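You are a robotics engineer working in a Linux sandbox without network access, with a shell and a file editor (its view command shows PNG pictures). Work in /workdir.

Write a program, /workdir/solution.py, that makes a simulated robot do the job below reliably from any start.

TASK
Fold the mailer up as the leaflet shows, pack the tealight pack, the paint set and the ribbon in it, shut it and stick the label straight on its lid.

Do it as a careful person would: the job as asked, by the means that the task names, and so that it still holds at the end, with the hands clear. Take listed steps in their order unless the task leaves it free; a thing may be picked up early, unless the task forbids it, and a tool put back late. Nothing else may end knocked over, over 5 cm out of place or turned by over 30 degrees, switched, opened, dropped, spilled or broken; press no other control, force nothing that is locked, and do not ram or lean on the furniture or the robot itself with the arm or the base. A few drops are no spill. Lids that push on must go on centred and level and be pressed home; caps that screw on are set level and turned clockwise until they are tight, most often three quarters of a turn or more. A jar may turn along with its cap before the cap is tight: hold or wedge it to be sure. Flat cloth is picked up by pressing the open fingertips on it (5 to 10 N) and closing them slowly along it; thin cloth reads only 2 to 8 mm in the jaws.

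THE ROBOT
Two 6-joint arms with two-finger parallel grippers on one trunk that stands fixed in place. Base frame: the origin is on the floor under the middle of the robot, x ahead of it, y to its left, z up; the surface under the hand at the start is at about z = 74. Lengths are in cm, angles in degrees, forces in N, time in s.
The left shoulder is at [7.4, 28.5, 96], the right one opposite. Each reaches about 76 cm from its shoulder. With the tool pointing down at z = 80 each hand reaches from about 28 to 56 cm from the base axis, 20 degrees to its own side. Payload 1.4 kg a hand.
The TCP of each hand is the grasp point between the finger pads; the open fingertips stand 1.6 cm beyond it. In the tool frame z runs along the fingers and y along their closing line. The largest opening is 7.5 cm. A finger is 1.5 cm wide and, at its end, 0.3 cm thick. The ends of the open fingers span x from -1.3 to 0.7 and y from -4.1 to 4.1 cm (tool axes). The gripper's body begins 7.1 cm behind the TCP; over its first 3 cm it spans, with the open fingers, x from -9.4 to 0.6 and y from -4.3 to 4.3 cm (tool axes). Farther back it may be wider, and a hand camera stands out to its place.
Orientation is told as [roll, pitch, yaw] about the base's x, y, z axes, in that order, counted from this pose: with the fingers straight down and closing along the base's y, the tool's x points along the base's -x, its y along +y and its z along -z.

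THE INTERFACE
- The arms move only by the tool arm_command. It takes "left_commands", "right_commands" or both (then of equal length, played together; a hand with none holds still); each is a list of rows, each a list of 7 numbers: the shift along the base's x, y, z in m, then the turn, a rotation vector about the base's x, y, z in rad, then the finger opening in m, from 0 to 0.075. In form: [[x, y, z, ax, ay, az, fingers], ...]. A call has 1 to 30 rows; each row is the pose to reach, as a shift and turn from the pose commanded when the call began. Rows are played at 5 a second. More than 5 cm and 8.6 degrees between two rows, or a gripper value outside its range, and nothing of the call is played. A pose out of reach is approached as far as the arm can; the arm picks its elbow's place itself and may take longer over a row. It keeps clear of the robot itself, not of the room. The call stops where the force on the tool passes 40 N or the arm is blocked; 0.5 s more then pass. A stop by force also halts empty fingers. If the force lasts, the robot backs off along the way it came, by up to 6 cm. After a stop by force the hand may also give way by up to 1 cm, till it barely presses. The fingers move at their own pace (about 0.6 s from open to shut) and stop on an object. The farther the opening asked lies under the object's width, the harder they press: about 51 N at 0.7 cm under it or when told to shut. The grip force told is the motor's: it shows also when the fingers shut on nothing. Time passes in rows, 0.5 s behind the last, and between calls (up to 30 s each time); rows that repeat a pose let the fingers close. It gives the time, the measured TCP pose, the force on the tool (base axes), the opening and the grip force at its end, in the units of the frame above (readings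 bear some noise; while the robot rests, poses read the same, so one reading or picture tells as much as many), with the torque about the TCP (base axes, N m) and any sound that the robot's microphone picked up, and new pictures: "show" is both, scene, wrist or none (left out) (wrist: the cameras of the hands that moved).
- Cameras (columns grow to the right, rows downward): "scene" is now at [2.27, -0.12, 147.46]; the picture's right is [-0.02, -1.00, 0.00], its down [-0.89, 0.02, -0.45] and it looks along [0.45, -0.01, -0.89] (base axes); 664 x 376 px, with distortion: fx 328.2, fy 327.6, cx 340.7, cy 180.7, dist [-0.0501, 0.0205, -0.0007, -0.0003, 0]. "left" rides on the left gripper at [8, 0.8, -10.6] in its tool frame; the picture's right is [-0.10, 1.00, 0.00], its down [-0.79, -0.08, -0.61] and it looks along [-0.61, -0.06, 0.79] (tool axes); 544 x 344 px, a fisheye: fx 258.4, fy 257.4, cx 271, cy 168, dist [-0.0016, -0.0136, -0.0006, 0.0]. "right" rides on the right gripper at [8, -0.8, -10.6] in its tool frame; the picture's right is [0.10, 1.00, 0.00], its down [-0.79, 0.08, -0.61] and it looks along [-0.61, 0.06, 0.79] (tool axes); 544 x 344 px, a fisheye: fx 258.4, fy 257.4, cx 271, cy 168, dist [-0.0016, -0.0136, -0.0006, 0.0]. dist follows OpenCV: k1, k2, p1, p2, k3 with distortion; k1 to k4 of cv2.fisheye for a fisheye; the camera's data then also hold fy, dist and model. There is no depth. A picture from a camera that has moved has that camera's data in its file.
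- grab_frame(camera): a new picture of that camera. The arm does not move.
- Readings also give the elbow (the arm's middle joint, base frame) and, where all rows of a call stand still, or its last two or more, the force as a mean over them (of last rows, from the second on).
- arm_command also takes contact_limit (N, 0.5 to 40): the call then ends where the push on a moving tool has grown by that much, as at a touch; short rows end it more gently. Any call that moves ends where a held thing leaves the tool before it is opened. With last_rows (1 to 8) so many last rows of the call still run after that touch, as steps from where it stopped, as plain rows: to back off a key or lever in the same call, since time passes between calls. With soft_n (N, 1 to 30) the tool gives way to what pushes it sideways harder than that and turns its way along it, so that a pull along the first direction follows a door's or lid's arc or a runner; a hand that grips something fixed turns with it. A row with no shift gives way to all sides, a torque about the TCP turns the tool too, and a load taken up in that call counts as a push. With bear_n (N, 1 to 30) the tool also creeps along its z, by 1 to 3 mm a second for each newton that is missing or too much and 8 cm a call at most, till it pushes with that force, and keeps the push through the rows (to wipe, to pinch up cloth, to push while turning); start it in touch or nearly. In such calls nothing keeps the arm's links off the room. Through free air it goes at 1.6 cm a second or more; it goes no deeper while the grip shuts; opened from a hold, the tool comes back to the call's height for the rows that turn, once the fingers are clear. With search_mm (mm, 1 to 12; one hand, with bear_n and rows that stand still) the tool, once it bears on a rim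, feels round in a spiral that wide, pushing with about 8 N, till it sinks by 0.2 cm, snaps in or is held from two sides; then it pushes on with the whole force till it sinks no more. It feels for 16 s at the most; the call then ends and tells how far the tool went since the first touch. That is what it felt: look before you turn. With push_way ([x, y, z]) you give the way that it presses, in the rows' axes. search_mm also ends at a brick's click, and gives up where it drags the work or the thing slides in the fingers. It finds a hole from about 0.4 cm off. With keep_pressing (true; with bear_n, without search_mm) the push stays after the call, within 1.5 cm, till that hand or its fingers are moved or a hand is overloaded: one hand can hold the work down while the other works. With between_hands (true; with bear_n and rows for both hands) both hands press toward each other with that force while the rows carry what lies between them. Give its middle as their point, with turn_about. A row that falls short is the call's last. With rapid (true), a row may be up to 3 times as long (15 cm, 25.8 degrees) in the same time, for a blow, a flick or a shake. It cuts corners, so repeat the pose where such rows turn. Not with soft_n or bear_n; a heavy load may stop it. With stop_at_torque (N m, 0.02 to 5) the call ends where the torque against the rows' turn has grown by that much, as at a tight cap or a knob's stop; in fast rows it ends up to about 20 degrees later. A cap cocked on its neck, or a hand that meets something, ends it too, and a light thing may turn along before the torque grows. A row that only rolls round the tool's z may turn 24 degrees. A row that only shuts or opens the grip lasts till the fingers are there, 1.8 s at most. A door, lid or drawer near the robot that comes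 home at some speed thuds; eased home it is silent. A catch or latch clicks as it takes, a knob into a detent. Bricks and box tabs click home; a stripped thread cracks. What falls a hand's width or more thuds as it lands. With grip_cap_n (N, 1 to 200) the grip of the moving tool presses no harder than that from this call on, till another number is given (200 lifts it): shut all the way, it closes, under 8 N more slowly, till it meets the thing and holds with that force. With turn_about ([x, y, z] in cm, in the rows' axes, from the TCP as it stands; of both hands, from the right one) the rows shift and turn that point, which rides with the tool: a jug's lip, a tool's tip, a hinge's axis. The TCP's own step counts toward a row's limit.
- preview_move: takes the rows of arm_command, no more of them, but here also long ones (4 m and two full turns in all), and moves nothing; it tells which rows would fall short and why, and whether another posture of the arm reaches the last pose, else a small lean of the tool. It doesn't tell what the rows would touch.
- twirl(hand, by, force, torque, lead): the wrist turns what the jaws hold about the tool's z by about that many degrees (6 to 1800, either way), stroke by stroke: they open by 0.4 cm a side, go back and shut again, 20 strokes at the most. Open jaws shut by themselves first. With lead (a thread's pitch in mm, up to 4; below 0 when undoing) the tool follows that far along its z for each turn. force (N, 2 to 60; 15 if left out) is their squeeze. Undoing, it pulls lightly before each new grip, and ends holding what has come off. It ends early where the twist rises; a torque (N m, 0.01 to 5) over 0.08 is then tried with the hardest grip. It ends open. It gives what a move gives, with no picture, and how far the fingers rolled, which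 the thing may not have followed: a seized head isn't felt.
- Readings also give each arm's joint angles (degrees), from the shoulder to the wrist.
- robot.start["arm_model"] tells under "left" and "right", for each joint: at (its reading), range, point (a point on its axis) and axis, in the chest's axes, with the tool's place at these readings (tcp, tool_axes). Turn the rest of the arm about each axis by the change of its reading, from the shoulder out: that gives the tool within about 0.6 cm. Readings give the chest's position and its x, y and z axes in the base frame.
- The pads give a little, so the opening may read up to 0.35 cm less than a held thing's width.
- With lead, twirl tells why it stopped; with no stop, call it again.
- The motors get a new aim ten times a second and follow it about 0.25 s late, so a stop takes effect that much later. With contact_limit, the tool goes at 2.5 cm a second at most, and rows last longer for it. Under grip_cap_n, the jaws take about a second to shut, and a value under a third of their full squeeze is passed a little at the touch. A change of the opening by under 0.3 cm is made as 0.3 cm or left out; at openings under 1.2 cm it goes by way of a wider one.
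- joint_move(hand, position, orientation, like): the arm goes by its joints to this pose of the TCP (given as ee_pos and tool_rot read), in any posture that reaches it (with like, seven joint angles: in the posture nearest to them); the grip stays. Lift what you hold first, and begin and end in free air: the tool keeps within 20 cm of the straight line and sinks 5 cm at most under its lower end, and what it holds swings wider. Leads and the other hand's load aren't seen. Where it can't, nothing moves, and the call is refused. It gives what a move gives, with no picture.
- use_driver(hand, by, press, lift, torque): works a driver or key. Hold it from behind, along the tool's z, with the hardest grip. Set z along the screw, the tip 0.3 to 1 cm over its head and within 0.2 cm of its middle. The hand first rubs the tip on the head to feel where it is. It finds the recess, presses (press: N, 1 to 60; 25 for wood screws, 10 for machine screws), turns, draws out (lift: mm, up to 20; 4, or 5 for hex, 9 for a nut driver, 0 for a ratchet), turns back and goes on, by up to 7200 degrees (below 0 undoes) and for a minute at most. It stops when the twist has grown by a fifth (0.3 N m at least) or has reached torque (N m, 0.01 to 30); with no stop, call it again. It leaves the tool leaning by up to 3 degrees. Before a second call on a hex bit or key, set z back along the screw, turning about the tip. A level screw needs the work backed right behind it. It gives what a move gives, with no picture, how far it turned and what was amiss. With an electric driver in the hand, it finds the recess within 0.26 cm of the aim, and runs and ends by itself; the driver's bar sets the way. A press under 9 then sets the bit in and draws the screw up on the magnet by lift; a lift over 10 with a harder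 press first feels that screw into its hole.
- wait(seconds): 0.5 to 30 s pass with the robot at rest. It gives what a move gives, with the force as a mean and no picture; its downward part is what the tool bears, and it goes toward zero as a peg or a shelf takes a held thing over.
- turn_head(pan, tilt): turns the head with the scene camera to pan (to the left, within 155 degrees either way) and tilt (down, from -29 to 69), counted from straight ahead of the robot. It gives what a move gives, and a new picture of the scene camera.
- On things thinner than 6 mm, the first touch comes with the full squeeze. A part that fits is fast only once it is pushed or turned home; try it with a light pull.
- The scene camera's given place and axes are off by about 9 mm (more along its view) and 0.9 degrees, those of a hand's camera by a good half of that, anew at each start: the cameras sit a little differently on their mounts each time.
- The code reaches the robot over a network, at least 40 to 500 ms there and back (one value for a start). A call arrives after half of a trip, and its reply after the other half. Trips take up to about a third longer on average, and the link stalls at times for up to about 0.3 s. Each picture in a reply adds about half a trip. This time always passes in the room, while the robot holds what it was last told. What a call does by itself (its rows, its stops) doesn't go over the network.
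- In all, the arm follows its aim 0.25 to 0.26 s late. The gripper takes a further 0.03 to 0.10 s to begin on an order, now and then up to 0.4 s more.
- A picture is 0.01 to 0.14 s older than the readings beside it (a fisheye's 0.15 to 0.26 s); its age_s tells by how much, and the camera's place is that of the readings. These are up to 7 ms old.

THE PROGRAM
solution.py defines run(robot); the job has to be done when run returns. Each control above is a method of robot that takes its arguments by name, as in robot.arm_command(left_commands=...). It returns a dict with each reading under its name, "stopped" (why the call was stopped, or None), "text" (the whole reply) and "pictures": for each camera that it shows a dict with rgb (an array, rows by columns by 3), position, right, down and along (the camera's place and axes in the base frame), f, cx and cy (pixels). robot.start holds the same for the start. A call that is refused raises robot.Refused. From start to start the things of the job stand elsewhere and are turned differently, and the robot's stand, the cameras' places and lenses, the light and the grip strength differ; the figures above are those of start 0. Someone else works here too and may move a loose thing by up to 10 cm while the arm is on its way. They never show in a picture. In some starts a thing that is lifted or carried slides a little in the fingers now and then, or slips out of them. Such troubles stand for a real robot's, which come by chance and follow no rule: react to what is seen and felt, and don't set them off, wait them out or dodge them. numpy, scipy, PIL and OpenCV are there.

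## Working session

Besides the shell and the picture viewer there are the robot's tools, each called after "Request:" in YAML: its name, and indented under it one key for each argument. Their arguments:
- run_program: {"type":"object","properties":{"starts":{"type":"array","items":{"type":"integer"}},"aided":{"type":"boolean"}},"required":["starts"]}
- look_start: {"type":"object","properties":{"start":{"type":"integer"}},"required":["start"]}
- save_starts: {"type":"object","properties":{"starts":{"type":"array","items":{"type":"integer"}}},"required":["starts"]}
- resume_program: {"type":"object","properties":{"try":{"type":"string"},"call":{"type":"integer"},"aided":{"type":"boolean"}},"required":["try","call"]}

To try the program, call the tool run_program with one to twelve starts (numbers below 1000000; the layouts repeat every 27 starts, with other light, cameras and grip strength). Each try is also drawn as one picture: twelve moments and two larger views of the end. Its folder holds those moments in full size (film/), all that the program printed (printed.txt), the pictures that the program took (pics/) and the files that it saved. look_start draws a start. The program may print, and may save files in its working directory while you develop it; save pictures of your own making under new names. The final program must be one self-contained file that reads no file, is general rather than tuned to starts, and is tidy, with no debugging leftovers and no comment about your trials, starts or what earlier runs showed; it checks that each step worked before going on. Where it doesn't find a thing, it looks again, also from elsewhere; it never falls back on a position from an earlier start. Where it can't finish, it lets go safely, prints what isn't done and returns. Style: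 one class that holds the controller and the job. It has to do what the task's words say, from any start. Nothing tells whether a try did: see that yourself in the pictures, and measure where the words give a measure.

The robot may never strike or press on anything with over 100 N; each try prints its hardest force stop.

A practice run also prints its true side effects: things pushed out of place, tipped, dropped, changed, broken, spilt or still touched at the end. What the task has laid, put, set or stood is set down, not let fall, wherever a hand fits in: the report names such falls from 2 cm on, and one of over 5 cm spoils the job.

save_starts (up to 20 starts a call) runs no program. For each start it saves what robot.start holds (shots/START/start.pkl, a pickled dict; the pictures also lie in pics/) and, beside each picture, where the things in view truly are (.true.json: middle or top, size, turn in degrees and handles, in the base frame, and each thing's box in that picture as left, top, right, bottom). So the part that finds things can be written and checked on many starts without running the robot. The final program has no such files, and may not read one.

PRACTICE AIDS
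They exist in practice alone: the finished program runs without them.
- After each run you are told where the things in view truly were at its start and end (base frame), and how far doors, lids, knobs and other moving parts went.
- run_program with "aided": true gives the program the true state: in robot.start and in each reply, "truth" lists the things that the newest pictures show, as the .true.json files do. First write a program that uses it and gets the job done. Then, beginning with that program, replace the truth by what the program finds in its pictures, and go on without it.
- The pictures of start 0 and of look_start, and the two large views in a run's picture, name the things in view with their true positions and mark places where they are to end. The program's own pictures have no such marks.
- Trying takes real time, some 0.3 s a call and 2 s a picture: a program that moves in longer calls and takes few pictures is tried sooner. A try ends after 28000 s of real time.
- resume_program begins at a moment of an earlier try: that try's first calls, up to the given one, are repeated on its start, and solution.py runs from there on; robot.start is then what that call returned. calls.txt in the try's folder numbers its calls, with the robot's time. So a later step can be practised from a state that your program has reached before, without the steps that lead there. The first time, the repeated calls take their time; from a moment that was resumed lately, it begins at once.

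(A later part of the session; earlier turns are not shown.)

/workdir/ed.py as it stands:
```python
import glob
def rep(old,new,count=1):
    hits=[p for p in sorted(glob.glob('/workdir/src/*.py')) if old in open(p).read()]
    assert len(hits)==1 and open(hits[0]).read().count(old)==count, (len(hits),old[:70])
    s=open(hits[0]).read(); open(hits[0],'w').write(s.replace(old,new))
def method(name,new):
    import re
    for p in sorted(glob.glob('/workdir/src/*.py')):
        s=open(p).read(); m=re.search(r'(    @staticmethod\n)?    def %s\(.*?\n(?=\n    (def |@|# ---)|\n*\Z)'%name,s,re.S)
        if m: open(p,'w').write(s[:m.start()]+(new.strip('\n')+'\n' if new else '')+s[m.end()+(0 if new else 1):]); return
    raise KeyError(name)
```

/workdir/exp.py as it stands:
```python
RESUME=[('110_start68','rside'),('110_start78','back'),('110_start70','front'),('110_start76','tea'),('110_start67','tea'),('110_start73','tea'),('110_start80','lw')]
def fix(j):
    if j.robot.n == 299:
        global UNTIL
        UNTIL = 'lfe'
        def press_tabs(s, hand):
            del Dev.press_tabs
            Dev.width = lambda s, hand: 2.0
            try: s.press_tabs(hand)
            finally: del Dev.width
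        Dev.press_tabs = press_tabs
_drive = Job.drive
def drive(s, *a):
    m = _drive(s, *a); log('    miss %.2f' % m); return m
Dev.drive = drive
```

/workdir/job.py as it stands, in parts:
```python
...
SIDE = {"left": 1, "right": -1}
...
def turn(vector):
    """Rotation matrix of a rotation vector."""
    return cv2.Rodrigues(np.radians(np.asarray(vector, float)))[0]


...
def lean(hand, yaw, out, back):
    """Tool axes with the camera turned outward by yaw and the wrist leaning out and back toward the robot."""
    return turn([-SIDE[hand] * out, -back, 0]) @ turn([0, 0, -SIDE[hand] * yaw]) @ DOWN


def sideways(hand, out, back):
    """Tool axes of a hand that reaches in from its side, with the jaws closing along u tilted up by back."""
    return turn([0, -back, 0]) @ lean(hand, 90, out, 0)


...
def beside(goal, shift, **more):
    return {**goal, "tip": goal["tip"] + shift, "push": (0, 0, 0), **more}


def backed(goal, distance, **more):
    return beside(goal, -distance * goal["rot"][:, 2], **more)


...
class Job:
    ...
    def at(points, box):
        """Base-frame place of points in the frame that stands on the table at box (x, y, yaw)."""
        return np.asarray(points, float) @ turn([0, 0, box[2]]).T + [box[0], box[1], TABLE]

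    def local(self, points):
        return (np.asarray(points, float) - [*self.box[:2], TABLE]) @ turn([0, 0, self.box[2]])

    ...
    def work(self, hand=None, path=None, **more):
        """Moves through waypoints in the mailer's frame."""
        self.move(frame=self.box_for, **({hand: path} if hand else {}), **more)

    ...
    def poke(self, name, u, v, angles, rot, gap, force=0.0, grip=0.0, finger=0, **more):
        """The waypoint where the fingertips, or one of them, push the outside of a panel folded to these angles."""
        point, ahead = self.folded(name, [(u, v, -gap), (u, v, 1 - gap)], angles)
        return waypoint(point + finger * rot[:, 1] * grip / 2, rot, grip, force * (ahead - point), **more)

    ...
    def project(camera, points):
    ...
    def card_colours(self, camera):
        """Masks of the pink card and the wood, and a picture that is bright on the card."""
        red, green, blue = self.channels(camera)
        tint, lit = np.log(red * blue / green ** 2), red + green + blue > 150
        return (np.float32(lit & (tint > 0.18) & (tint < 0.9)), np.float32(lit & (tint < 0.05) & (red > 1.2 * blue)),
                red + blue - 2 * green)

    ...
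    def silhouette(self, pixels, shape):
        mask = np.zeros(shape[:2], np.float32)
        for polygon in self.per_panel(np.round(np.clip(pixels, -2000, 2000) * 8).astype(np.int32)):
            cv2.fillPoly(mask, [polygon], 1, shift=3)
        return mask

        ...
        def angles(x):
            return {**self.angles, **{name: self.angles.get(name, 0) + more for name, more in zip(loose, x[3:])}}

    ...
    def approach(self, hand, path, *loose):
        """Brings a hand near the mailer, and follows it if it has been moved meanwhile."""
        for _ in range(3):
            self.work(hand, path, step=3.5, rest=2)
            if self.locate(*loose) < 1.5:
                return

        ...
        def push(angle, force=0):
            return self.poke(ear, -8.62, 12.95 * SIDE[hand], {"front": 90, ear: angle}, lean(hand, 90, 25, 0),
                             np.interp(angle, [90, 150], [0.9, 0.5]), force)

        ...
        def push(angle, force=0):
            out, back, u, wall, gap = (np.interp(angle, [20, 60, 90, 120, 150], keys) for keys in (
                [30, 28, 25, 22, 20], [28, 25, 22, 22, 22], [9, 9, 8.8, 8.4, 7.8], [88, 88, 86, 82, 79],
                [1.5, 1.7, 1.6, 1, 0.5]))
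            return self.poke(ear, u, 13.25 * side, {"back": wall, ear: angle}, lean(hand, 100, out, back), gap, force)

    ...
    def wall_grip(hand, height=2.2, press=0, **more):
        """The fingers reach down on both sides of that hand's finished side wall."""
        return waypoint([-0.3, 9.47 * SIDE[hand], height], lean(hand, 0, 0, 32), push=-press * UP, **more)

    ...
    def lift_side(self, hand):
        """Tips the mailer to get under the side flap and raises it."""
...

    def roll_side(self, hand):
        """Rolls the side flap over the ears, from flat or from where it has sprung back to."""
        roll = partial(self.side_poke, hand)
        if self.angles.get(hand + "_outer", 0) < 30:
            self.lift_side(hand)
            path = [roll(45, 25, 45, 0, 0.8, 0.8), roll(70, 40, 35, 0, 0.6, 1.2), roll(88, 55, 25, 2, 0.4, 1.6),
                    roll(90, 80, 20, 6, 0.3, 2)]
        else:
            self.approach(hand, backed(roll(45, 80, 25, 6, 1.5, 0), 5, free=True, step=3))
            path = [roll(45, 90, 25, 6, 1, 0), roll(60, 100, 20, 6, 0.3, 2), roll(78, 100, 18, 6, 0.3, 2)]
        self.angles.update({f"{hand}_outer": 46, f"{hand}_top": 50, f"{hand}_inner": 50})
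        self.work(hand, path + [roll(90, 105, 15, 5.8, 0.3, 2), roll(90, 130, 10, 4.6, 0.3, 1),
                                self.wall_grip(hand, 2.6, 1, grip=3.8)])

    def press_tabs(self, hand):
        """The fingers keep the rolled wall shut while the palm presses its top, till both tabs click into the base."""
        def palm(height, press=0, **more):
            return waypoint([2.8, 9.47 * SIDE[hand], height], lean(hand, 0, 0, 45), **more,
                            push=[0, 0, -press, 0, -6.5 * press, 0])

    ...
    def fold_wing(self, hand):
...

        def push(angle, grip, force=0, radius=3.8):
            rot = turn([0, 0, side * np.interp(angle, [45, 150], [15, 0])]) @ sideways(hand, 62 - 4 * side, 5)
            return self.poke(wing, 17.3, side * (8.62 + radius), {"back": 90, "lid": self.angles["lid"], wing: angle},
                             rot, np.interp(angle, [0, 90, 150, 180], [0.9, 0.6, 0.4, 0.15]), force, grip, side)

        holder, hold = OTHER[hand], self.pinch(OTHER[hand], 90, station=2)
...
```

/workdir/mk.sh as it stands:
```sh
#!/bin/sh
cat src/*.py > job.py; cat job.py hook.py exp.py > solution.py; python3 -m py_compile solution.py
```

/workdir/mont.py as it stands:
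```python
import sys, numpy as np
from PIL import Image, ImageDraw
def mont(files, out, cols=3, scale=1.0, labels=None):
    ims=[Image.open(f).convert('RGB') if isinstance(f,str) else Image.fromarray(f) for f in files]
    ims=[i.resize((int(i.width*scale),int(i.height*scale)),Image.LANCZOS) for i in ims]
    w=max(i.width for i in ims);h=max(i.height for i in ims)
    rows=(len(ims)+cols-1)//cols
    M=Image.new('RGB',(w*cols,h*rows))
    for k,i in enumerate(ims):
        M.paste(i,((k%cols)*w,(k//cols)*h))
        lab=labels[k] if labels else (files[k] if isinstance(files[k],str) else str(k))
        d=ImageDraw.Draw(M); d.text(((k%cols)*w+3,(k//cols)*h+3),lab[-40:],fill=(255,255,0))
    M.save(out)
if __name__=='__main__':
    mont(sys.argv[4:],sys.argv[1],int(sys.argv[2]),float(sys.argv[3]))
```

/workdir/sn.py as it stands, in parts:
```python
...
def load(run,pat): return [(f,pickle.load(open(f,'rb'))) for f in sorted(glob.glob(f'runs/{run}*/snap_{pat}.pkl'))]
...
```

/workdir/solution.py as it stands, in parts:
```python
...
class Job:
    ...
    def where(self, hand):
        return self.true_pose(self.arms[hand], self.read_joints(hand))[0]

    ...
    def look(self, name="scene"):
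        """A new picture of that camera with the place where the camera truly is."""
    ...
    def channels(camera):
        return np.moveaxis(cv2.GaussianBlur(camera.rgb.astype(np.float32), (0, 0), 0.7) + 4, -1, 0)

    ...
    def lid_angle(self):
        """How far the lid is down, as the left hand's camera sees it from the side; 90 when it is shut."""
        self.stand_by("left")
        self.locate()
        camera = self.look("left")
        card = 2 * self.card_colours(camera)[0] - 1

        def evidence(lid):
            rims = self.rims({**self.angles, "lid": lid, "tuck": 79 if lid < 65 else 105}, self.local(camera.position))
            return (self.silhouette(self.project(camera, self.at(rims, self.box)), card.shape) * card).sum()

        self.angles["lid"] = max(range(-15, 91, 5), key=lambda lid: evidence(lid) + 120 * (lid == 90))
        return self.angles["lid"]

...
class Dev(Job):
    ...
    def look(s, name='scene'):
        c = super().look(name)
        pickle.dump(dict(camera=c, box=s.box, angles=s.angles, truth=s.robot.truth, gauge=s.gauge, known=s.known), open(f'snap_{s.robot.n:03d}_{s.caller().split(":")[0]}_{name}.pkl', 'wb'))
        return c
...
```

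```bash
cd /workdir && cat > t23.py <<'EOF'
import pickle,glob,sys,numpy as np,cv2
from mont import mont
import job as J
ims=[];names=[]
j=J.Job.__new__(J.Job)
for f in [f for a in sys.argv[1:] for f in sorted(glob.glob('runs/'+a+'/snap_*lid_angle_left.pkl'))]:
    d=pickle.load(open(f,'rb')); c=d['camera']; j.box=d['box']; j.angles=d['angles']
    card=2*j.card_colours(c)[0]-1
    def sil(lid):
        rims=j.rims({**j.angles,'lid':lid,'tuck':79 if lid<65 else 105},j.local(c.position))
        return j.silhouette(j.project(c,j.at(rims,j.box)),card.shape)
    ev={l:int((sil(l)*card).sum()) for l in (-10,0,5,10,20,45,60,75,90)}
    print(f[5:30],'L',d['known'].get('L'),{k:v-ev[90] for k,v in ev.items()})
    im=c.rgb.copy()
    for l,col in ((5,(0,255,0)),(90,(0,0,255))):
        cv2.drawContours(im,cv2.findContours(np.uint8(sil(l)),cv2.RETR_EXTERNAL,cv2.CHAIN_APPROX_NONE)[0],-1,col,1)
    ims+= [im,np.uint8(np.dstack([card>0]*3)*255)]; names+=[f[5:25],'']
mont(ims[:8],'view/a.png',2,1,names)
EOF
python3 t23.py 115_start80 '110_*'
```

```text
115_start80/snap_794_lid_ L 6 {-10: -219, 0: -63, 5: -340, 10: -769, 20: -1121, 45: -1276, 60: -923, 75: -231, 90: 0}
115_start80/snap_812_lid_ L -1 {-10: -3375, 0: -2824, 5: -2711, 10: -2540, 20: -2062, 45: -869, 60: -755, 75: -226, 90: 0}
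110_start56/snap_700_lid_ L 4 {-10: 1125, 0: 1132, 5: 914, 10: 702, 20: 429, 45: -1110, 60: -900, 75: -245, 90: 0}
110_start56/snap_725_lid_ L 91 {-10: -4392, 0: -4123, 5: -3919, 10: -3677, 20: -3081, 45: -1415, 60: -1122, 75: -268, 90: 0}
110_start63/snap_702_lid_ L 4 {-10: 1192, 0: 1319, 5: 1007, 10: 615, 20: 238, 45: -1178, 60: -952, 75: -225, 90: 0}
110_start63/snap_739_lid_ L 91 {-10: -3988, 0: -3673, 5: -3462, 10: -3210, 20: -2632, 45: -1407, 60: -1128, 75: -249, 90: 0}
110_start64/snap_760_lid_ L 5 {-10: 1524, 0: 1868, 5: 1693, 10: 1417, 20: 660, 45: -1131, 60: -922, 75: -236, 90: 0}
110_start64/snap_795_lid_ L 80 {-10: -4013, 0: -3699, 5: -3494, 10: -3230, 20: -2642, 45: -1259, 60: -976, 75: -109, 90: 0}
110_start80/snap_700_lid_ L 5 {-10: 398, 0: 415, 5: 93, 10: -246, 20: -452, 45: -1283, 60: -972, 75: -241, 90: 0}
110_start80/snap_770_lid_ L 2 {-10: 2772, 0: 2700, 5: 2235, 10: 1666, 20: 441, 45: -1763, 60: -1466, 75: -292, 90: 0}
```

View /workdir/view/a.png

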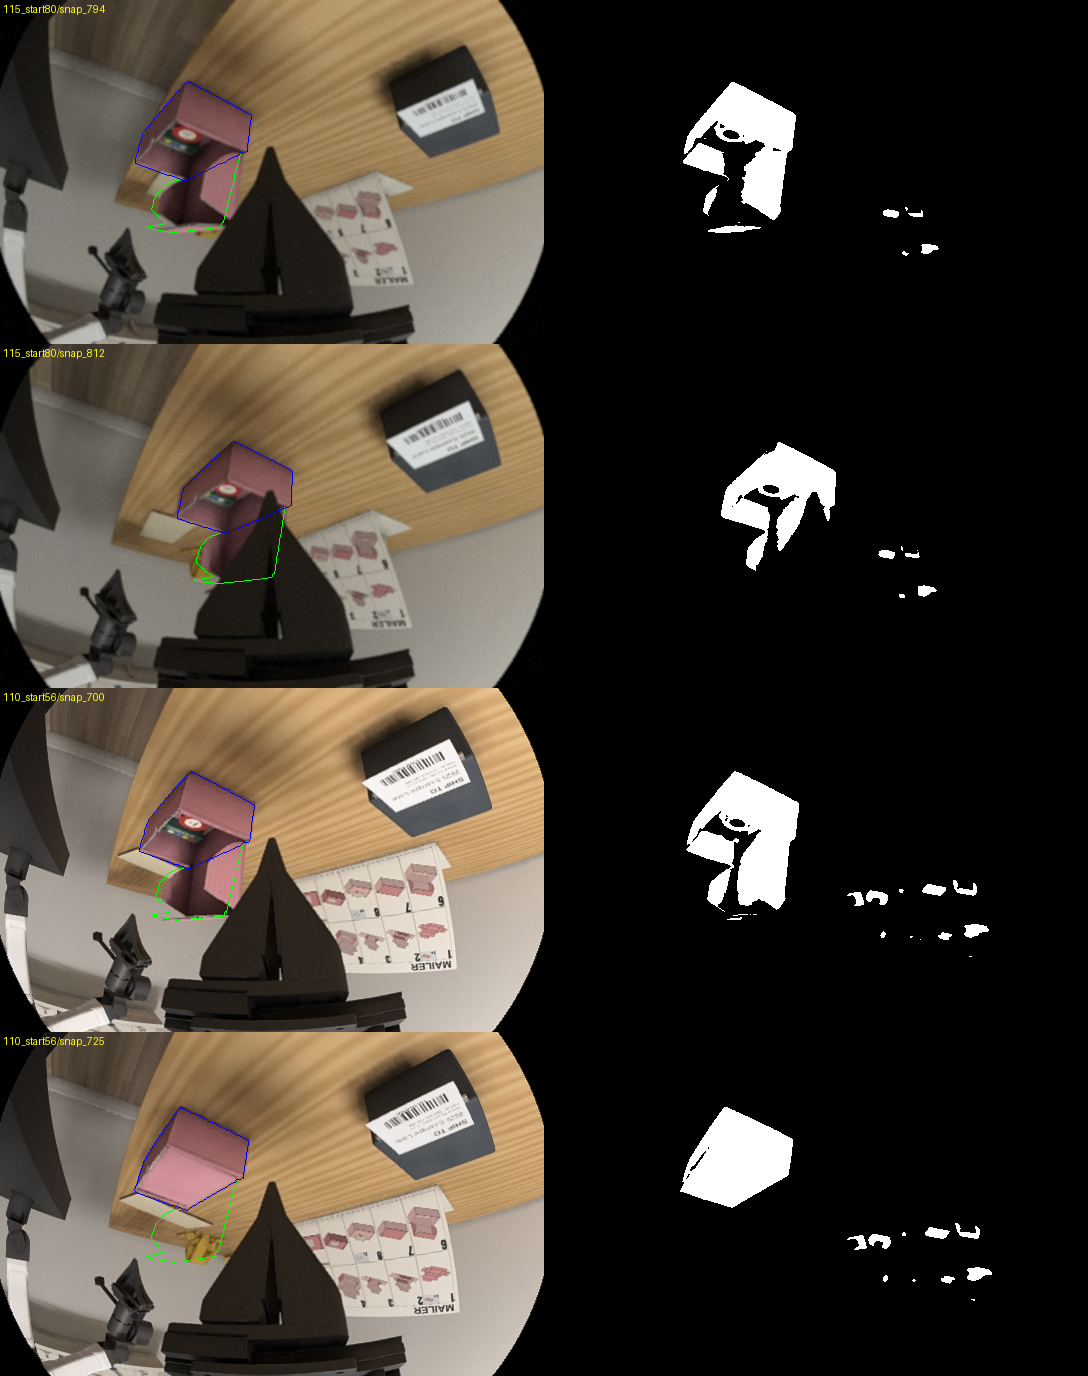

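```bash
cd /workdir && cat > /tmp/e.py <<'EOF'
from ed import *
rep('''        camera = self.look("left")
        card = 2 * self.card_colours(camera)[0] - 1
''','''        camera = self.look("left")
        red, green, blue = self.channels(camera)
        card = np.where((red * blue > 1.12 * green ** 2) & (red > 1.15 * green), 1, -1.0 * (red + green + blue > 150))
''')
EOF
PYTHONPATH=. python3 /tmp/e.py; ./mk.sh; sed -i 's/    card=2\*j.card_colours(c)\[0\]-1/    red,green,blue=j.channels(c); card = np.where((red * blue > 1.12 * green ** 2) \& (red > 1.15 * green), 1, -1.0 * (red + green + blue > 150))/' t23.py; python3 t23.py 115_start80 '110_*' '10*' | cut -c1-150; grep -n -A32 'def fold_wing' runs/110_start80/solution.py | head -34
```

```text
115_start80/snap_794_lid_ L 6 {-10: 3513, 0: 3512, 5: 3078, 10: 2505, 20: 1499, 45: -1114, 60: -921, 75: -231, 90: 0}
115_start80/snap_812_lid_ L -1 {-10: 1310, 0: 1352, 5: 1171, 10: 1014, 20: 762, 45: -450, 60: -726, 75: -220, 90: 0}
110_start56/snap_700_lid_ L 4 {-10: 3506, 0: 3394, 5: 2995, 10: 2511, 20: 1553, 45: -1014, 60: -896, 75: -245, 90: 0}
110_start56/snap_725_lid_ L 91 {-10: -4353, 0: -4123, 5: -3919, 10: -3677, 20: -3081, 45: -1423, 60: -1120, 75: -268, 90: 0}
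110_start63/snap_702_lid_ L 4 {-10: 3275, 0: 3114, 5: 2669, 10: 2151, 20: 1154, 45: -1142, 60: -948, 75: -223, 90: 0}
110_start63/snap_739_lid_ L 91 {-10: -3823, 0: -3663, 5: -3452, 10: -3200, 20: -2624, 45: -1395, 60: -1116, 75: -243, 90: 0}
110_start64/snap_760_lid_ L 5 {-10: 2716, 0: 2949, 5: 2637, 10: 2274, 20: 1300, 45: -1109, 60: -916, 75: -236, 90: 0}
110_start64/snap_795_lid_ L 80 {-10: -3583, 0: -3621, 5: -3484, 10: -3220, 20: -2632, 45: -1211, 60: -908, 75: -69, 90: 0}
110_start80/snap_700_lid_ L 5 {-10: 3545, 0: 3375, 5: 2847, 10: 2314, 20: 1290, 45: -1265, 60: -968, 75: -241, 90: 0}
110_start80/snap_770_lid_ L 2 {-10: 5679, 0: 5359, 5: 4733, 10: 3970, 20: 2195, 45: -1711, 60: -1458, 75: -286, 90: 0}
1421:    def fold_wing(self, hand):
1422-        """Swings a wing round into the jaws and squeezes it flat on the lid, so that it stays at a right angle."""
1423-        side, wing = SIDE[hand], hand + "_wing"
1424-
1425-        def push(angle, grip, force=0, radius=3.9):
1426-            rot = turn([0, 0, side * np.interp(angle, [45, 150], [15, 0])]) @ sideways(hand, 62 - 4 * side, 5)
1427-            return self.poke(wing, 17.3, side * (8.62 + radius), {"back": 90, "lid": 5, wing: angle}, rot,
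1428-                             np.interp(angle, [0, 90, 150, 180], [0.9, 0.6, 0.4, 0.15]), force, grip, side)
1429-
1430-        holder, hold = OTHER[hand], self.pinch(OTHER[hand], 90, station=2)
1431-        clear = beside(hold, [-1.8, 0, 0], grip=5)
1432-        self.place_tray()
1433-        self.stand_by(*HANDS)
1434-        self.approach(holder, beside(clear, 6 * UP, free=True), "lid")
1435-        self.work(holder, [clear, hold], rest=3)
1436-        if not 0.12 < self.width(holder) < 0.7:
1437-            raise RuntimeError("the front wall can't be held")
1438-        self.work(holder, {**hold, "push": -10 * UP})
1439-        self.locate()
1440-        self.work(hand, [beside(push(-40, 2), [0, 6 * side, 0], free=True), push(-40, 2)])
1441-        for angle, grip in ((25, 3), (50, 5), (75, 6.5), (100, 6.3), (125, 4.8)):
1442-            self.drive(hand, push(angle, grip, 3 + angle / 125))
1443-        self.work(hand, push(180, 0, 0, 2.4), rest=3)
1444-        self.work(hand, [push(125, 4.4), push(100, 6), push(60, 6.5), beside(push(60, 6.5), [0, 3 * side, 0])])
1445-        self.work(holder, [hold, {**clear, "rows": 4}, beside(clear, 6 * UP)])
1446-        self.stand_by(*HANDS)
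1447-        self.angles["lid"] = 0
1448-
1449-    def tuck_grip(self, lid, tuck, back, radius, grip=None, out=50, push=(0, 0, 0)):
1450-        """One left finger lies on the tuck flap; without a given opening, the other lies on the lid's outside."""
1451-        angles, rot = {"back": 90, "lid": lid, "tuck": tuck}, sideways("left", out, back)
1452-        if grip is None:
1453-            normal = np.array([cos(lid), 0, sin(lid)])
```

```bash
cd /workdir && cat > /tmp/e.py <<'EOF'
from ed import *
rep('''        def push(angle, grip, force=0, radius=3.8):
            rot = turn([0, 0, side * np.interp(angle, [45, 150], [15, 0])]) @ sideways(hand, 62 - 4 * side, 5)
            return self.poke(wing, 17.3, side * (8.62 + radius), {"back": 90, "lid": self.angles["lid"], wing: angle},
                             rot, np.interp(angle, [0, 90, 150, 180], [0.9, 0.6, 0.4, 0.15]), force, grip, side)
''','''        def push(angle, lid, grip, force=0, radius=3.8):
            rot = turn([0, 0, side * np.interp(angle, [45, 150], [15, 0])]) @ sideways(hand, 62 - 4 * side, 5)
            return self.poke(wing, 17.3, side * (8.62 + radius), {"back": 90, "lid": lid, wing: angle}, rot,
                             np.interp(angle, [0, 90, 150, 180], [0.9, 0.6, 0.4, 0.15]), force, grip, side)
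''')
rep('''        self.work(hand, [beside(push(-40, 2), [0, 6 * side, 0], free=True), push(-40, 2)])
        for angle, grip in ((25, 3), (50, 5), (75, 6.5), (100, 6.3), (125, 4.8)):
            self.drive(hand, push(angle, grip, 3 + angle / 125))
        self.angles["lid"] = 5
        self.work(hand, push(180, 0, 0, 2.4), rest=3)
        self.angles["lid"] = -3
        path = [push(angle, grip, 0, 3.3) for angle, grip in ((125, 4.2), (100, 5.5), (60, 6))]
''','''        lid = self.angles["lid"]
        self.work(hand, [beside(push(-40, lid, 2), [0, 6 * side, 0], free=True), push(-40, lid, 2)])
        for angle, give, grip in ((25, 12, 3), (50, 14, 5), (75, 8, 6.5), (100, 3, 6.3), (125, 3, 4.8)):
            self.drive(hand, push(angle, lid + give, grip, 3 + angle / 125))
        self.work(hand, push(180, 5, 0, 0, 2.4), rest=3)
        path = [push(angle, -3, grip, 0, 3.3) for angle, grip in ((125, 4.2), (100, 5.5), (60, 6))]
''')
method('roll_side','''    def roll_side(self, hand):
        """Rolls the side flap over the ears; if it has sprung back curled, the outer finger first sets it upright."""
        def prop(outer, out, grip, gap, force):
            return self.poke(hand + "_outer", -1.3, 14.4 * SIDE[hand], {hand + "_outer": outer},
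                             lean(hand, 0, out, 34), gap, force, grip, -SIDE[hand], step=1.2)

        roll = partial(self.side_poke, hand)
        if self.angles.get(hand + "_outer", 0) < 30:
            self.lift_side(hand)
            path = [roll(45, 25, 45, 0, 0.8, 0.8), roll(70, 40, 35, 0, 0.6, 1.2), roll(88, 55, 25, 2, 0.4, 1.6),
                    roll(90, 80, 20, 6, 0.3, 2)]
        else:
            path = [prop(40, 52, 7.5, 1.8, 0), prop(55, 48, 7.5, 0.5, 1), prop(75, 38, 7.5, 0.3, 2),
                    prop(90, 25, 6.5, 0.2, 3)]
            self.approach(hand, backed(path[0], 6, free=True, step=3))
        self.angles.update({f"{hand}_outer": 46, f"{hand}_top": 50, f"{hand}_inner": 50})
        self.work(hand, path + [roll(90, 105, 15, 5.8, 0.3, 2), roll(90, 130, 10, 4.6, 0.3, 1),
                                self.wall_grip(hand, 2.6, 1, grip=3.8)])
''')
EOF
PYTHONPATH=. python3 /tmp/e.py; echo "WATCH={'roll_side':('scene',)}" >> exp.py; ./mk.sh; python3 -c "import solution"
```

```text
(no output)
```

Request:
resume_program:
  try: "110_start68"
  call: 299
  aided: true

```text
start 68: the program ran to its end; ended at 493 s after 177 calls; force stops 0; side effects: parcel right side is still touched; parcel right inner is still touched; picture: runs/116_start68/film.png
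truly, at the start (base frame, cm): mailer middle [32.1, 11.3, 74.1], turned -100.0 degrees; tealight pack middle [30.1, -22.8, 75.9], turned -103.0 degrees; mailer inside top [32.5, 11.2, 74.3], turned -100.0 degrees; paint set middle [38.7, -25.2, 75.9], turned -110.0 degrees; ribbon middle [47.4, -27.7, 75.8], turned -106.0 degrees; label middle [39.5, 46.0, 81.5], turned -90.0 degrees; mailer front wall middle [23.5, 12.8, 74.1], turned to 0.0 degrees (shut 90.0, open 0.0); mailer right front ear middle [21.6, 0.9, 74.1], turned to -0.0 degrees (shut 90.0, open 0.0); mailer right outer wall middle [30.0, -1.5, 74.1], turned to -0.0 degrees (shut 90.0, open 0.0); mailer right wall top middle [29.4, -5.0, 74.1], turned to 0.0 degrees (shut 90.0, open 0.0); mailer left front ear middle [25.6, 24.6, 74.1], turned to -0.0 degrees (shut 90.0, open 0.0); mailer back wall middle [40.8, 9.8, 74.1], turned to -0.0 degrees (shut 90.0, open 0.0); mailer left outer wall middle [34.3, 24.1, 74.1], turned to -0.0 degrees (shut 90.0, open 0.0); mailer right back ear middle [38.7, -2.0, 74.1], turned to 0.0 degrees (shut 90.0, open 0.0); mailer right inner wall middle [28.8, -8.3, 74.1], turned to 0.0 degrees (shut 90.0, open 0.0); mailer left wall top middle [34.9, 27.5, 74.1], turned to 0.0 degrees (shut 90.0, open 0.0)
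truly, at the end (base frame, cm): mailer middle [38.7, 1.9, 74.1], turned -89.0 degrees; tealight pack middle [30.1, -22.8, 75.9], turned -103.0 degrees; mailer inside top [39.1, 1.9, 74.3], turned -89.0 degrees; paint set middle [38.8, -25.1, 75.9], turned -109.0 degrees; ribbon middle [47.4, -27.7, 75.8], turned -106.0 degrees; label middle [39.5, 46.0, 81.5], turned -90.0 degrees; mailer right inner wall middle [38.9, -7.3, 77.3], turned to 89.7 degrees (shut 90.0, open 0.0); mailer right outer wall middle [38.9, -7.9, 77.3], turned to 90.0 degrees (shut 90.0, open 0.0); mailer right front ear middle [35.6, -7.7, 77.3], turned to 89.6 degrees (shut 90.0, open 0.0); mailer right wall top middle [38.9, -7.6, 80.4], turned to 90.9 degrees (shut 90.0, open 0.0); mailer right back ear middle [42.1, -7.5, 77.2], turned to 89.6 degrees (shut 90.0, open 0.0); mailer front wall middle [32.9, 1.8, 77.3], turned to 87.0 degrees (shut 90.0, open 0.0); mailer back wall middle [44.4, 2.0, 77.3], turned to 88.2 degrees (shut 90.0, open 0.0); mailer right lid wing middle [46.3, -9.0, 85.8], turned to -2.9 degrees (shut 90.0, open 0.0); mailer lid middle [45.9, 2.1, 85.8], turned to -12.8 degrees (shut 90.0, open 0.0); project board middle [38.7, -25.2, 74.4], turned -106.0 degrees
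truly, parts that move: mailer front wall turns from 90 (shut) to 0 (open) degrees: 0 at the start, 0 to 89.6 on the way, 87 at the end; mailer right front ear turns from 90 (shut) to 0 (open) degrees: -0 at the start, -0 to 106 on the way, 89.6 at the end; mailer right outer wall turns from 90 (shut) to 0 (open) degrees: -0 at the start, -0 to 90.4 on the way, 90 at the end; mailer right wall top turns from 90 (shut) to 0 (open) degrees: 0 at the start, 0 to 91.3 on the way, 90.9 at the end; mailer left front ear turns from 90 (shut) to 0 (open) degrees: -0 at the start, -0.3 to -0 on the way, -0.3 at the end; mailer back wall turns from 90 (shut) to 0 (open) degrees: -0 at the start, -0 to 91.8 on the way, 88.2 at the end; mailer left outer wall turns from 90 (shut) to 0 (open) degrees: -0 at the start, -0 to 2.6 on the way, 0.7 at the end; mailer right back ear turns from 90 (shut) to 0 (open) degrees: 0 at the start, 0 to 90.1 on the way, 89.6 at the end
Trying to roll the right side wall over: the right wall's tabs didn't click home.
```

Request:
resume_program:
  try: "110_start80"
  call: 542
  aided: true

```text
start 80: the program ran to its end; ended at 819 s after 237 calls; force stops 0; side effects: none; picture: runs/117_start80/film.png
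truly, at the start (base frame, cm): mailer middle [45.2, -8.2, 74.1], turned -67.0 degrees; tealight pack middle [49.0, -57.4, 75.9], turned 6.0 degrees; mailer inside top [45.6, -8.0, 74.3], turned -67.0 degrees; paint set middle [48.6, -48.4, 75.9], turned -1.0 degrees; ribbon middle [48.2, -39.4, 75.8], turned 3.0 degrees; label middle [54.5, 26.0, 81.5], turned -90.0 degrees; mailer right front ear middle [41.9, -22.6, 74.1], turned to -0.0 degrees (shut 90.0, open 0.0); mailer front wall middle [37.1, -11.6, 74.1], turned to 0.0 degrees (shut 90.0, open 0.0); mailer left inner wall middle [37.5, 10.2, 74.1], turned to 0.0 degrees (shut 90.0, open 0.0); mailer right outer wall middle [50.2, -20.2, 74.1], turned to -0.0 degrees (shut 90.0, open 0.0); label feeder middle [59.5, 26.0, 77.7], turned -90.0 degrees; mailer right wall top middle [51.6, -23.4, 74.1], turned to 0.0 degrees (shut 90.0, open 0.0); mailer right inner wall middle [52.9, -26.5, 74.1], turned to 0.0 degrees (shut 90.0, open 0.0); mailer left wall top middle [38.8, 7.0, 74.1], turned to 0.0 degrees (shut 90.0, open 0.0); mailer left front ear middle [32.6, -0.5, 74.1], turned to -0.0 degrees (shut 90.0, open 0.0); project board middle [48.6, -48.4, 74.4], turned 3.0 degrees
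truly, at the end (base frame, cm): label middle [39.7, -6.5, 80.4], turned -92.0 degrees; project board middle [48.6, -48.4, 74.4], turned 3.0 degrees; mailer right wall top middle [39.2, -16.0, 80.5], turned to 88.5 degrees (shut 90.0, open 0.0); mailer right outer wall middle [39.2, -16.3, 77.3], turned to 89.6 degrees (shut 90.0, open 0.0); mailer right inner wall middle [39.2, -15.6, 77.4], turned to 90.9 degrees (shut 90.0, open 0.0); mailer right lid wing middle [39.3, -15.1, 77.9], turned to 92.8 degrees (shut 90.0, open 0.0); label feeder middle [59.5, 26.0, 77.7], turned -90.0 degrees; mailer lid middle [39.4, -6.5, 80.2], turned to 91.2 degrees (shut 90.0, open 0.0); mailer front wall middle [33.7, -6.4, 77.3], turned to 89.2 degrees (shut 90.0, open 0.0); mailer left wall top middle [39.6, 3.0, 80.4], turned to 91.7 degrees (shut 90.0, open 0.0); mailer back wall middle [45.0, -6.6, 77.3], turned to 91.2 degrees (shut 90.0, open 0.0); mailer left outer wall middle [39.6, 3.4, 77.3], turned to 89.6 degrees (shut 90.0, open 0.0); mailer left inner wall middle [39.5, 2.7, 77.3], turned to 87.7 degrees (shut 90.0, open 0.0)
truly, parts that move: mailer right front ear turns from 90 (shut) to 0 (open) degrees: -0 at the start, -0 to -0 on the way, -0 at the end; mailer front wall turns from 90 (shut) to 0 (open) degrees: 0 at the start, 0 to 91.2 on the way, 89.2 at the end; mailer left inner wall turns from 90 (shut) to 0 (open) degrees: 0 at the start, 0 to 87.7 on the way, 87.7 at the end; mailer right outer wall turns from 90 (shut) to 0 (open) degrees: -0 at the start, -0 to 89.6 on the way, 89.6 at the end; mailer right wall top turns from 90 (shut) to 0 (open) degrees: 0 at the start, 0 to 88.6 on the way, 88.5 at the end; mailer right inner wall turns from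 90 (shut) to 0 (open) degrees: 0 at the start, 0 to 90.9 on the way, 90.9 at the end; mailer left wall top turns from 90 (shut) to 0 (open) degrees: 0 at the start, 0 to 91.9 on the way, 91.7 at the end; mailer left front ear turns from 90 (shut) to 0 (open) degrees: -0 at the start, -0 to -0 on the way, -0 at the end
```

```bash
cd /workdir && grep 'fold_wing.*w=\|is_bent.*wing\|shut_lid\|miss\|lid_angle' runs/117_start80/log.txt | sed -e 's/fold_wing:[0-9]* //' | cut -c1-110; grep 'roll_side\|press_tabs' runs/116_start68/log.txt | tail -18 | cut -c1-130
```

```text
[558]  lw=2 | d[-0.1,-0.0,-0] L[11.0,11.5,11.0]F[-1,0,0]g2.0/0
[560]  lw=21 L=3 | d[-0.2,-0.0,-0] L[5.7,12.4,11.9]F[3,-1,0]g2.9/0
    miss -0.84
[562]  lw=36 | d[-0.2,-0.0,-0] L[5.5,12.2,12.0]F[3,2,-1]g5.0/0
    miss -0.15
[564]  lw=73 L=-2 | d[-0.2,0.1,1] L[5.7,10.6,12.5]F[-1,2,0]g6.5/0
    miss -0.29
[566]  lw=103 L=-8 T=-1 | d[-0.2,0.1,1] L[6.0,8.7,13.0]F[-2,3,0]g6.2/0
    miss -0.21
[568]  lw=127 L=-12 | d[-0.2,-0.0,-0] L[6.4,7.0,13.0]F[-2,3,0]g4.8/1
    miss -0.32
[570]  lw=172 L=5 T=1 | d[-0.1,-0.1,-0] L[5.0,6.7,12.3]F[-2,5,4]g0.5/57
[572]  lw=90 L=-5 | d[-0.1,-0.1,-0] L[6.4,15.1,12.1]F[1,-1,0]g6.1/0
    is_bent left_wing True
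[654]  rw=22 | d[-0.1,0.1,-0] R[4.8,-12.3,11.4]F[3,0,0]g3.0/0
    miss -0.85
[656]  rw=34 | d[-0.2,0.1,-0] R[4.6,-12.1,11.4]F[4,-2,0]g5.0/0
    miss -0.15
[658]  rw=67 | d[-0.2,0.1,-1] R[4.8,-10.7,11.8]F[0,-1,0]g6.5/0
    miss -0.15
[660]  rw=95 L=1 | d[-0.2,0.1,-1] R[5.4,-8.9,12.5]F[-1,-2,0]g6.2/0
    miss -0.08
[662]  rw=127 L=-5 | d[-0.2,0.1,-0] R[5.5,-6.8,12.6]F[0,-2,-1]g4.8/1
    miss -0.64
[664]  rw=172 L=6 | d[-0.1,0.2,-0] R[4.9,-6.5,12.2]F[-2,-3,3]g0.5/58
[666]  rw=93 | d[-0.1,0.2,-0] R[6.5,-15.2,12.1]F[-2,1,0]g6.0/0
    is_bent right_wing True
[674] lid_angle:637   | d[-0.1,0.2,0] L[-4.5,27.8,17.0]F[1,0,0]g0.0/44
    lid_angle -5
[678] shut_lid:1579  L=2 | d[-0.1,0.2,0] L[4.8,13.2,19.8]F[-2,1,0]g6.5/0
[681] shut_lid:1580  T=119 L=12 | d[0.1,0.1,0] L[3.1,0.1,15.3]F[-2,1,3]g3.3/1
[683] shut_lid:1583  T=123 L=24 | d[0.1,0.1,0] L[0.8,-0.2,13.9]F[2,-1,4]g3.3/2
[685] shut_lid:1583   | d[0.1,0.1,0] L[0.7,-0.1,13.8]F[1,0,3]g3.3/2
    miss 0.37
[687] shut_lid:1583  T=127 L=40 | d[0.1,0.1,0] L[-0.8,-0.2,11.9]F[0,0,4]g3.4/2
[689] shut_lid:1583   | d[0.1,0.1,0] L[-1.0,-0.2,11.8]F[0,-1,4]g3.5/3
[691] shut_lid:1583  L=42 | d[0.1,0.1,0] L[-1.1,-0.2,11.6]F[1,-2,4]g3.5/2
[693] shut_lid:1583   | d[0.1,0.1,0] L[-1.2,-0.2,11.5]F[0,0,5]g3.5/3
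    miss 0.36
[695] shut_lid:1583  T=124 L=57 | d[0.2,0.0,0] L[-2.1,-0.2,10.0]F[1,0,3]g3.4/3
    miss 0.11
[697] shut_lid:1583  L=67 | d[0.3,0.0,0] L[-2.5,-0.1,8.5]F[-1,0,3]g3.5/3
    miss -0.12
[699] shut_lid:1583  L=74 | d[0.6,0.0,0] L[-2.6,-0.1,7.4]F[0,0,3]g3.5/3
    miss 0.18
[701] shut_lid:1591  T=88 L=91 | d[-0.7,0.6,2] L[-6.3,0.7,6.0]F[-2,0,9]g7.5/0
[703] shut_lid:1593   | d[-0.7,0.6,2] L[-7.0,6.9,16.1]F[0,0,0]g7.5/0
[705] lid_angle:637   | d[-0.7,0.6,2] L[-4.6,27.8,17.1]F[1,0,2]g0.0/42
    lid_angle 90
[395] roll_side:1256   | d[-0.1,0.1,-0] R[-5.0,-16.6,7.3]F[0,0,1]g7.5/0
[399] roll_side:1258  rt=46 ri=68 | d[-0.2,0.1,-0] R[-2.2,-12.2,4.6]F[0,0,1]g7.5/0
[402] roll_side:1258  ri=65 rt=44 | d[-0.2,0.1,-0] R[-2.2,-10.1,6.5]F[-1,0,-2]g7.5/0
[405] roll_side:1258  ro=72 | d[-0.2,0.1,-0] R[-2.0,-8.1,6.8]F[0,-1,0]g7.5/0
[408] roll_side:1258  rfe=90 ro=90 | d[-0.2,0.1,-0] R[-1.9,-6.7,6.3]F[0,-4,2]g6.5/0
[411] roll_side:1258  ri=78 rt=41 ro=76 | d[-0.2,0.1,-0] R[-1.8,-8.2,5.1]F[-1,-1,3]g5.7/1
[416] roll_side:1258  ri=97 rt=25 rfe=105 ro=86 | d[-0.1,0.2,0] R[-1.3,-7.9,4.8]F[-3,-3,8]g4.5/4 stopped in row 2 (right hand): th
[421] roll_side:1258  rfe=89 ro=89 ri=109 rt=56 | d[0.0,0.2,1] R[-1.0,-9.6,2.1]F[0,0,1]g3.9/0 stopped in row 3 (right hand): the h
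[424] press_tabs:1269  ri=106 rt=53 | d[0.0,0.2,1] R[2.6,-8.9,2.8]F[1,2,-1]g3.3/0
[426] press_tabs:1270  ri=119 rt=60 | d[0.0,0.2,1] R[2.7,-9.3,2.8]F[0,2,2]g0.8/58
[428] press_tabs:1273   | d[0.0,0.2,1] R[2.7,-9.4,2.5]F[-4,-1,8]g0.9/7
[430] press_tabs:1276  ri=114 rt=66 | d[0.0,0.2,1] R[2.5,-9.3,1.3]F[-1,1,15]g0.9/8
[432] press_tabs:1276  ri=107 rt=73 | d[0.0,0.2,1] R[2.1,-9.5,0.9]F[-1,2,20]g0.9/8
[434] press_tabs:1276  ri=100 rt=80 | d[0.0,0.2,1] R[1.9,-9.5,0.5]F[0,4,24]g0.9/6 heard: click, click
[436] press_tabs:1277   | d[-0.1,0.1,0] R[2.6,-9.5,1.8]F[1,2,0]g0.9/6
[438] press_tabs:1279   | d[-0.1,0.1,0] R[2.3,-9.8,1.9]F[0,0,-1]g2.0/0
[440] press_tabs:1280  ri=89 rt=91 | d[-0.1,0.1,0] R[1.4,-10.1,0.4]F[-2,1,26]g2.0/0
[442] press_tabs:1281   | d[-0.1,0.1,0] R[-1.0,-10.0,8.7]F[0,0,0]g3.0/0
```

Request:
resume_program:
  try: "110_start78"
  call: 165
  aided: true

```text
start 78: the program ran to its end; ended at 1134 s after 730 calls; force stops 0; side effects: none; picture: runs/118_start78/film.png
truly, at the start (base frame, cm): mailer middle [36.1, 16.5, 74.1], turned -82.0 degrees; tealight pack middle [39.1, -14.9, 75.9], turned -171.0 degrees; mailer inside top [36.5, 16.6, 74.3], turned -82.0 degrees; paint set middle [40.1, -23.8, 75.9], turned -178.0 degrees; ribbon middle [41.1, -32.7, 75.8], turned -174.0 degrees; label middle [44.5, 46.0, 81.5], turned -90.0 degrees; mailer front wall middle [27.4, 15.3, 74.1], turned to 0.0 degrees (shut 90.0, open 0.0); mailer right inner wall middle [38.9, -3.2, 74.1], turned to 0.0 degrees (shut 90.0, open 0.0); mailer left outer wall middle [34.3, 29.4, 74.1], turned to -0.0 degrees (shut 90.0, open 0.0); mailer right wall top middle [38.5, 0.2, 74.1], turned to 0.0 degrees (shut 90.0, open 0.0); mailer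 left front ear middle [25.8, 27.2, 74.1], turned to -0.0 degrees (shut 90.0, open 0.0); mailer back wall middle [44.8, 17.8, 74.1], turned to -0.0 degrees (shut 90.0, open 0.0); mailer right front ear middle [29.2, 3.4, 74.1], turned to -0.0 degrees (shut 90.0, open 0.0); mailer left wall top middle [33.8, 32.8, 74.1], turned to 0.0 degrees (shut 90.0, open 0.0); mailer left back ear middle [43.0, 29.6, 74.1], turned to 0.0 degrees (shut 90.0, open 0.0); mailer right outer wall middle [38.0, 3.6, 74.1], turned to -0.0 degrees (shut 90.0, open 0.0)
truly, at the end (base frame, cm): mailer inside top [36.7, 1.8, 74.3], turned -88.0 degrees; label middle [36.5, 1.8, 80.4], turned -92.0 degrees; label feeder middle [49.5, 46.0, 77.7], turned -90.0 degrees; project board middle [40.1, -23.8, 74.4], turned -174.0 degrees; mailer left wall top middle [36.0, 11.3, 80.4], turned to 91.0 degrees (shut 90.0, open 0.0); mailer left outer wall middle [36.0, 11.6, 77.3], turned to 89.6 degrees (shut 90.0, open 0.0); mailer left inner wall middle [36.0, 10.9, 77.3], turned to 88.3 degrees (shut 90.0, open 0.0); mailer left lid wing middle [36.1, 10.3, 77.9], turned to 94.2 degrees (shut 90.0, open 0.0); yellow t-shirt middle [61.7, -47.9, 77.4], its own corners (two of the hem, then the upper outer ends) [[71.4, -44.7, 74.3], [62.1, -44.4, 74.1], [54.8, -40.7, 74.4], [65.1, -57.4, 74.1]], the middle of its top edge [52.2, -52.0, 75.1], 23% lying open; mailer right wall top middle [36.7, -7.8, 80.5], turned to 89.9 degrees (shut 90.0, open 0.0); mailer right outer wall middle [36.7, -8.1, 77.3], turned to 89.6 degrees (shut 90.0, open 0.0); mailer right inner wall middle [36.6, -7.4, 77.4], turned to 89.5 degrees (shut 90.0, open 0.0); mailer right lid wing middle [36.7, -6.8, 77.9],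 turned to 94.0 degrees (shut 90.0, open 0.0); mailer lid middle [36.4, 1.8, 80.2], turned to 91.4 degrees (shut 90.0, open 0.0); mailer front wall middle [30.6, 1.6, 77.3], turned to 89.4 degrees (shut 90.0, open 0.0)
truly, parts that move: mailer front wall turns from 90 (shut) to 0 (open) degrees: 0 at the start, 0 to 116.4 on the way, 89.4 at the end; mailer right inner wall turns from 90 (shut) to 0 (open) degrees: 0 at the start, 0 to 111.5 on the way, 89.5 at the end; mailer left outer wall turns from 90 (shut) to 0 (open) degrees: -0 at the start, -0 to 90.5 on the way, 89.6 at the end; mailer right wall top turns from 90 (shut) to 0 (open) degrees: 0 at the start, 0 to 97.6 on the way, 89.9 at the end; mailer left front ear turns from 90 (shut) to 0 (open) degrees: -0 at the start, -0.4 to 170.4 on the way, 89.5 at the end; mailer back wall turns from 90 (shut) to 0 (open) degrees: -0 at the start, -0.3 to 150.2 on the way, 91 at the end; mailer right front ear turns from 90 (shut) to 0 (open) degrees: -0 at the start, -0 to 172 on the way, 89.5 at the end; mailer left wall top turns from 90 (shut) to 0 (open) degrees: 0 at the start, 0 to 99.2 on the way, 91 at the end
Trying to stick the label on: the left hand can't reach [31.  7. 83.].
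Trying to stick the label on: the label was not found.
Trying to stick the label on: the label was not found.
```

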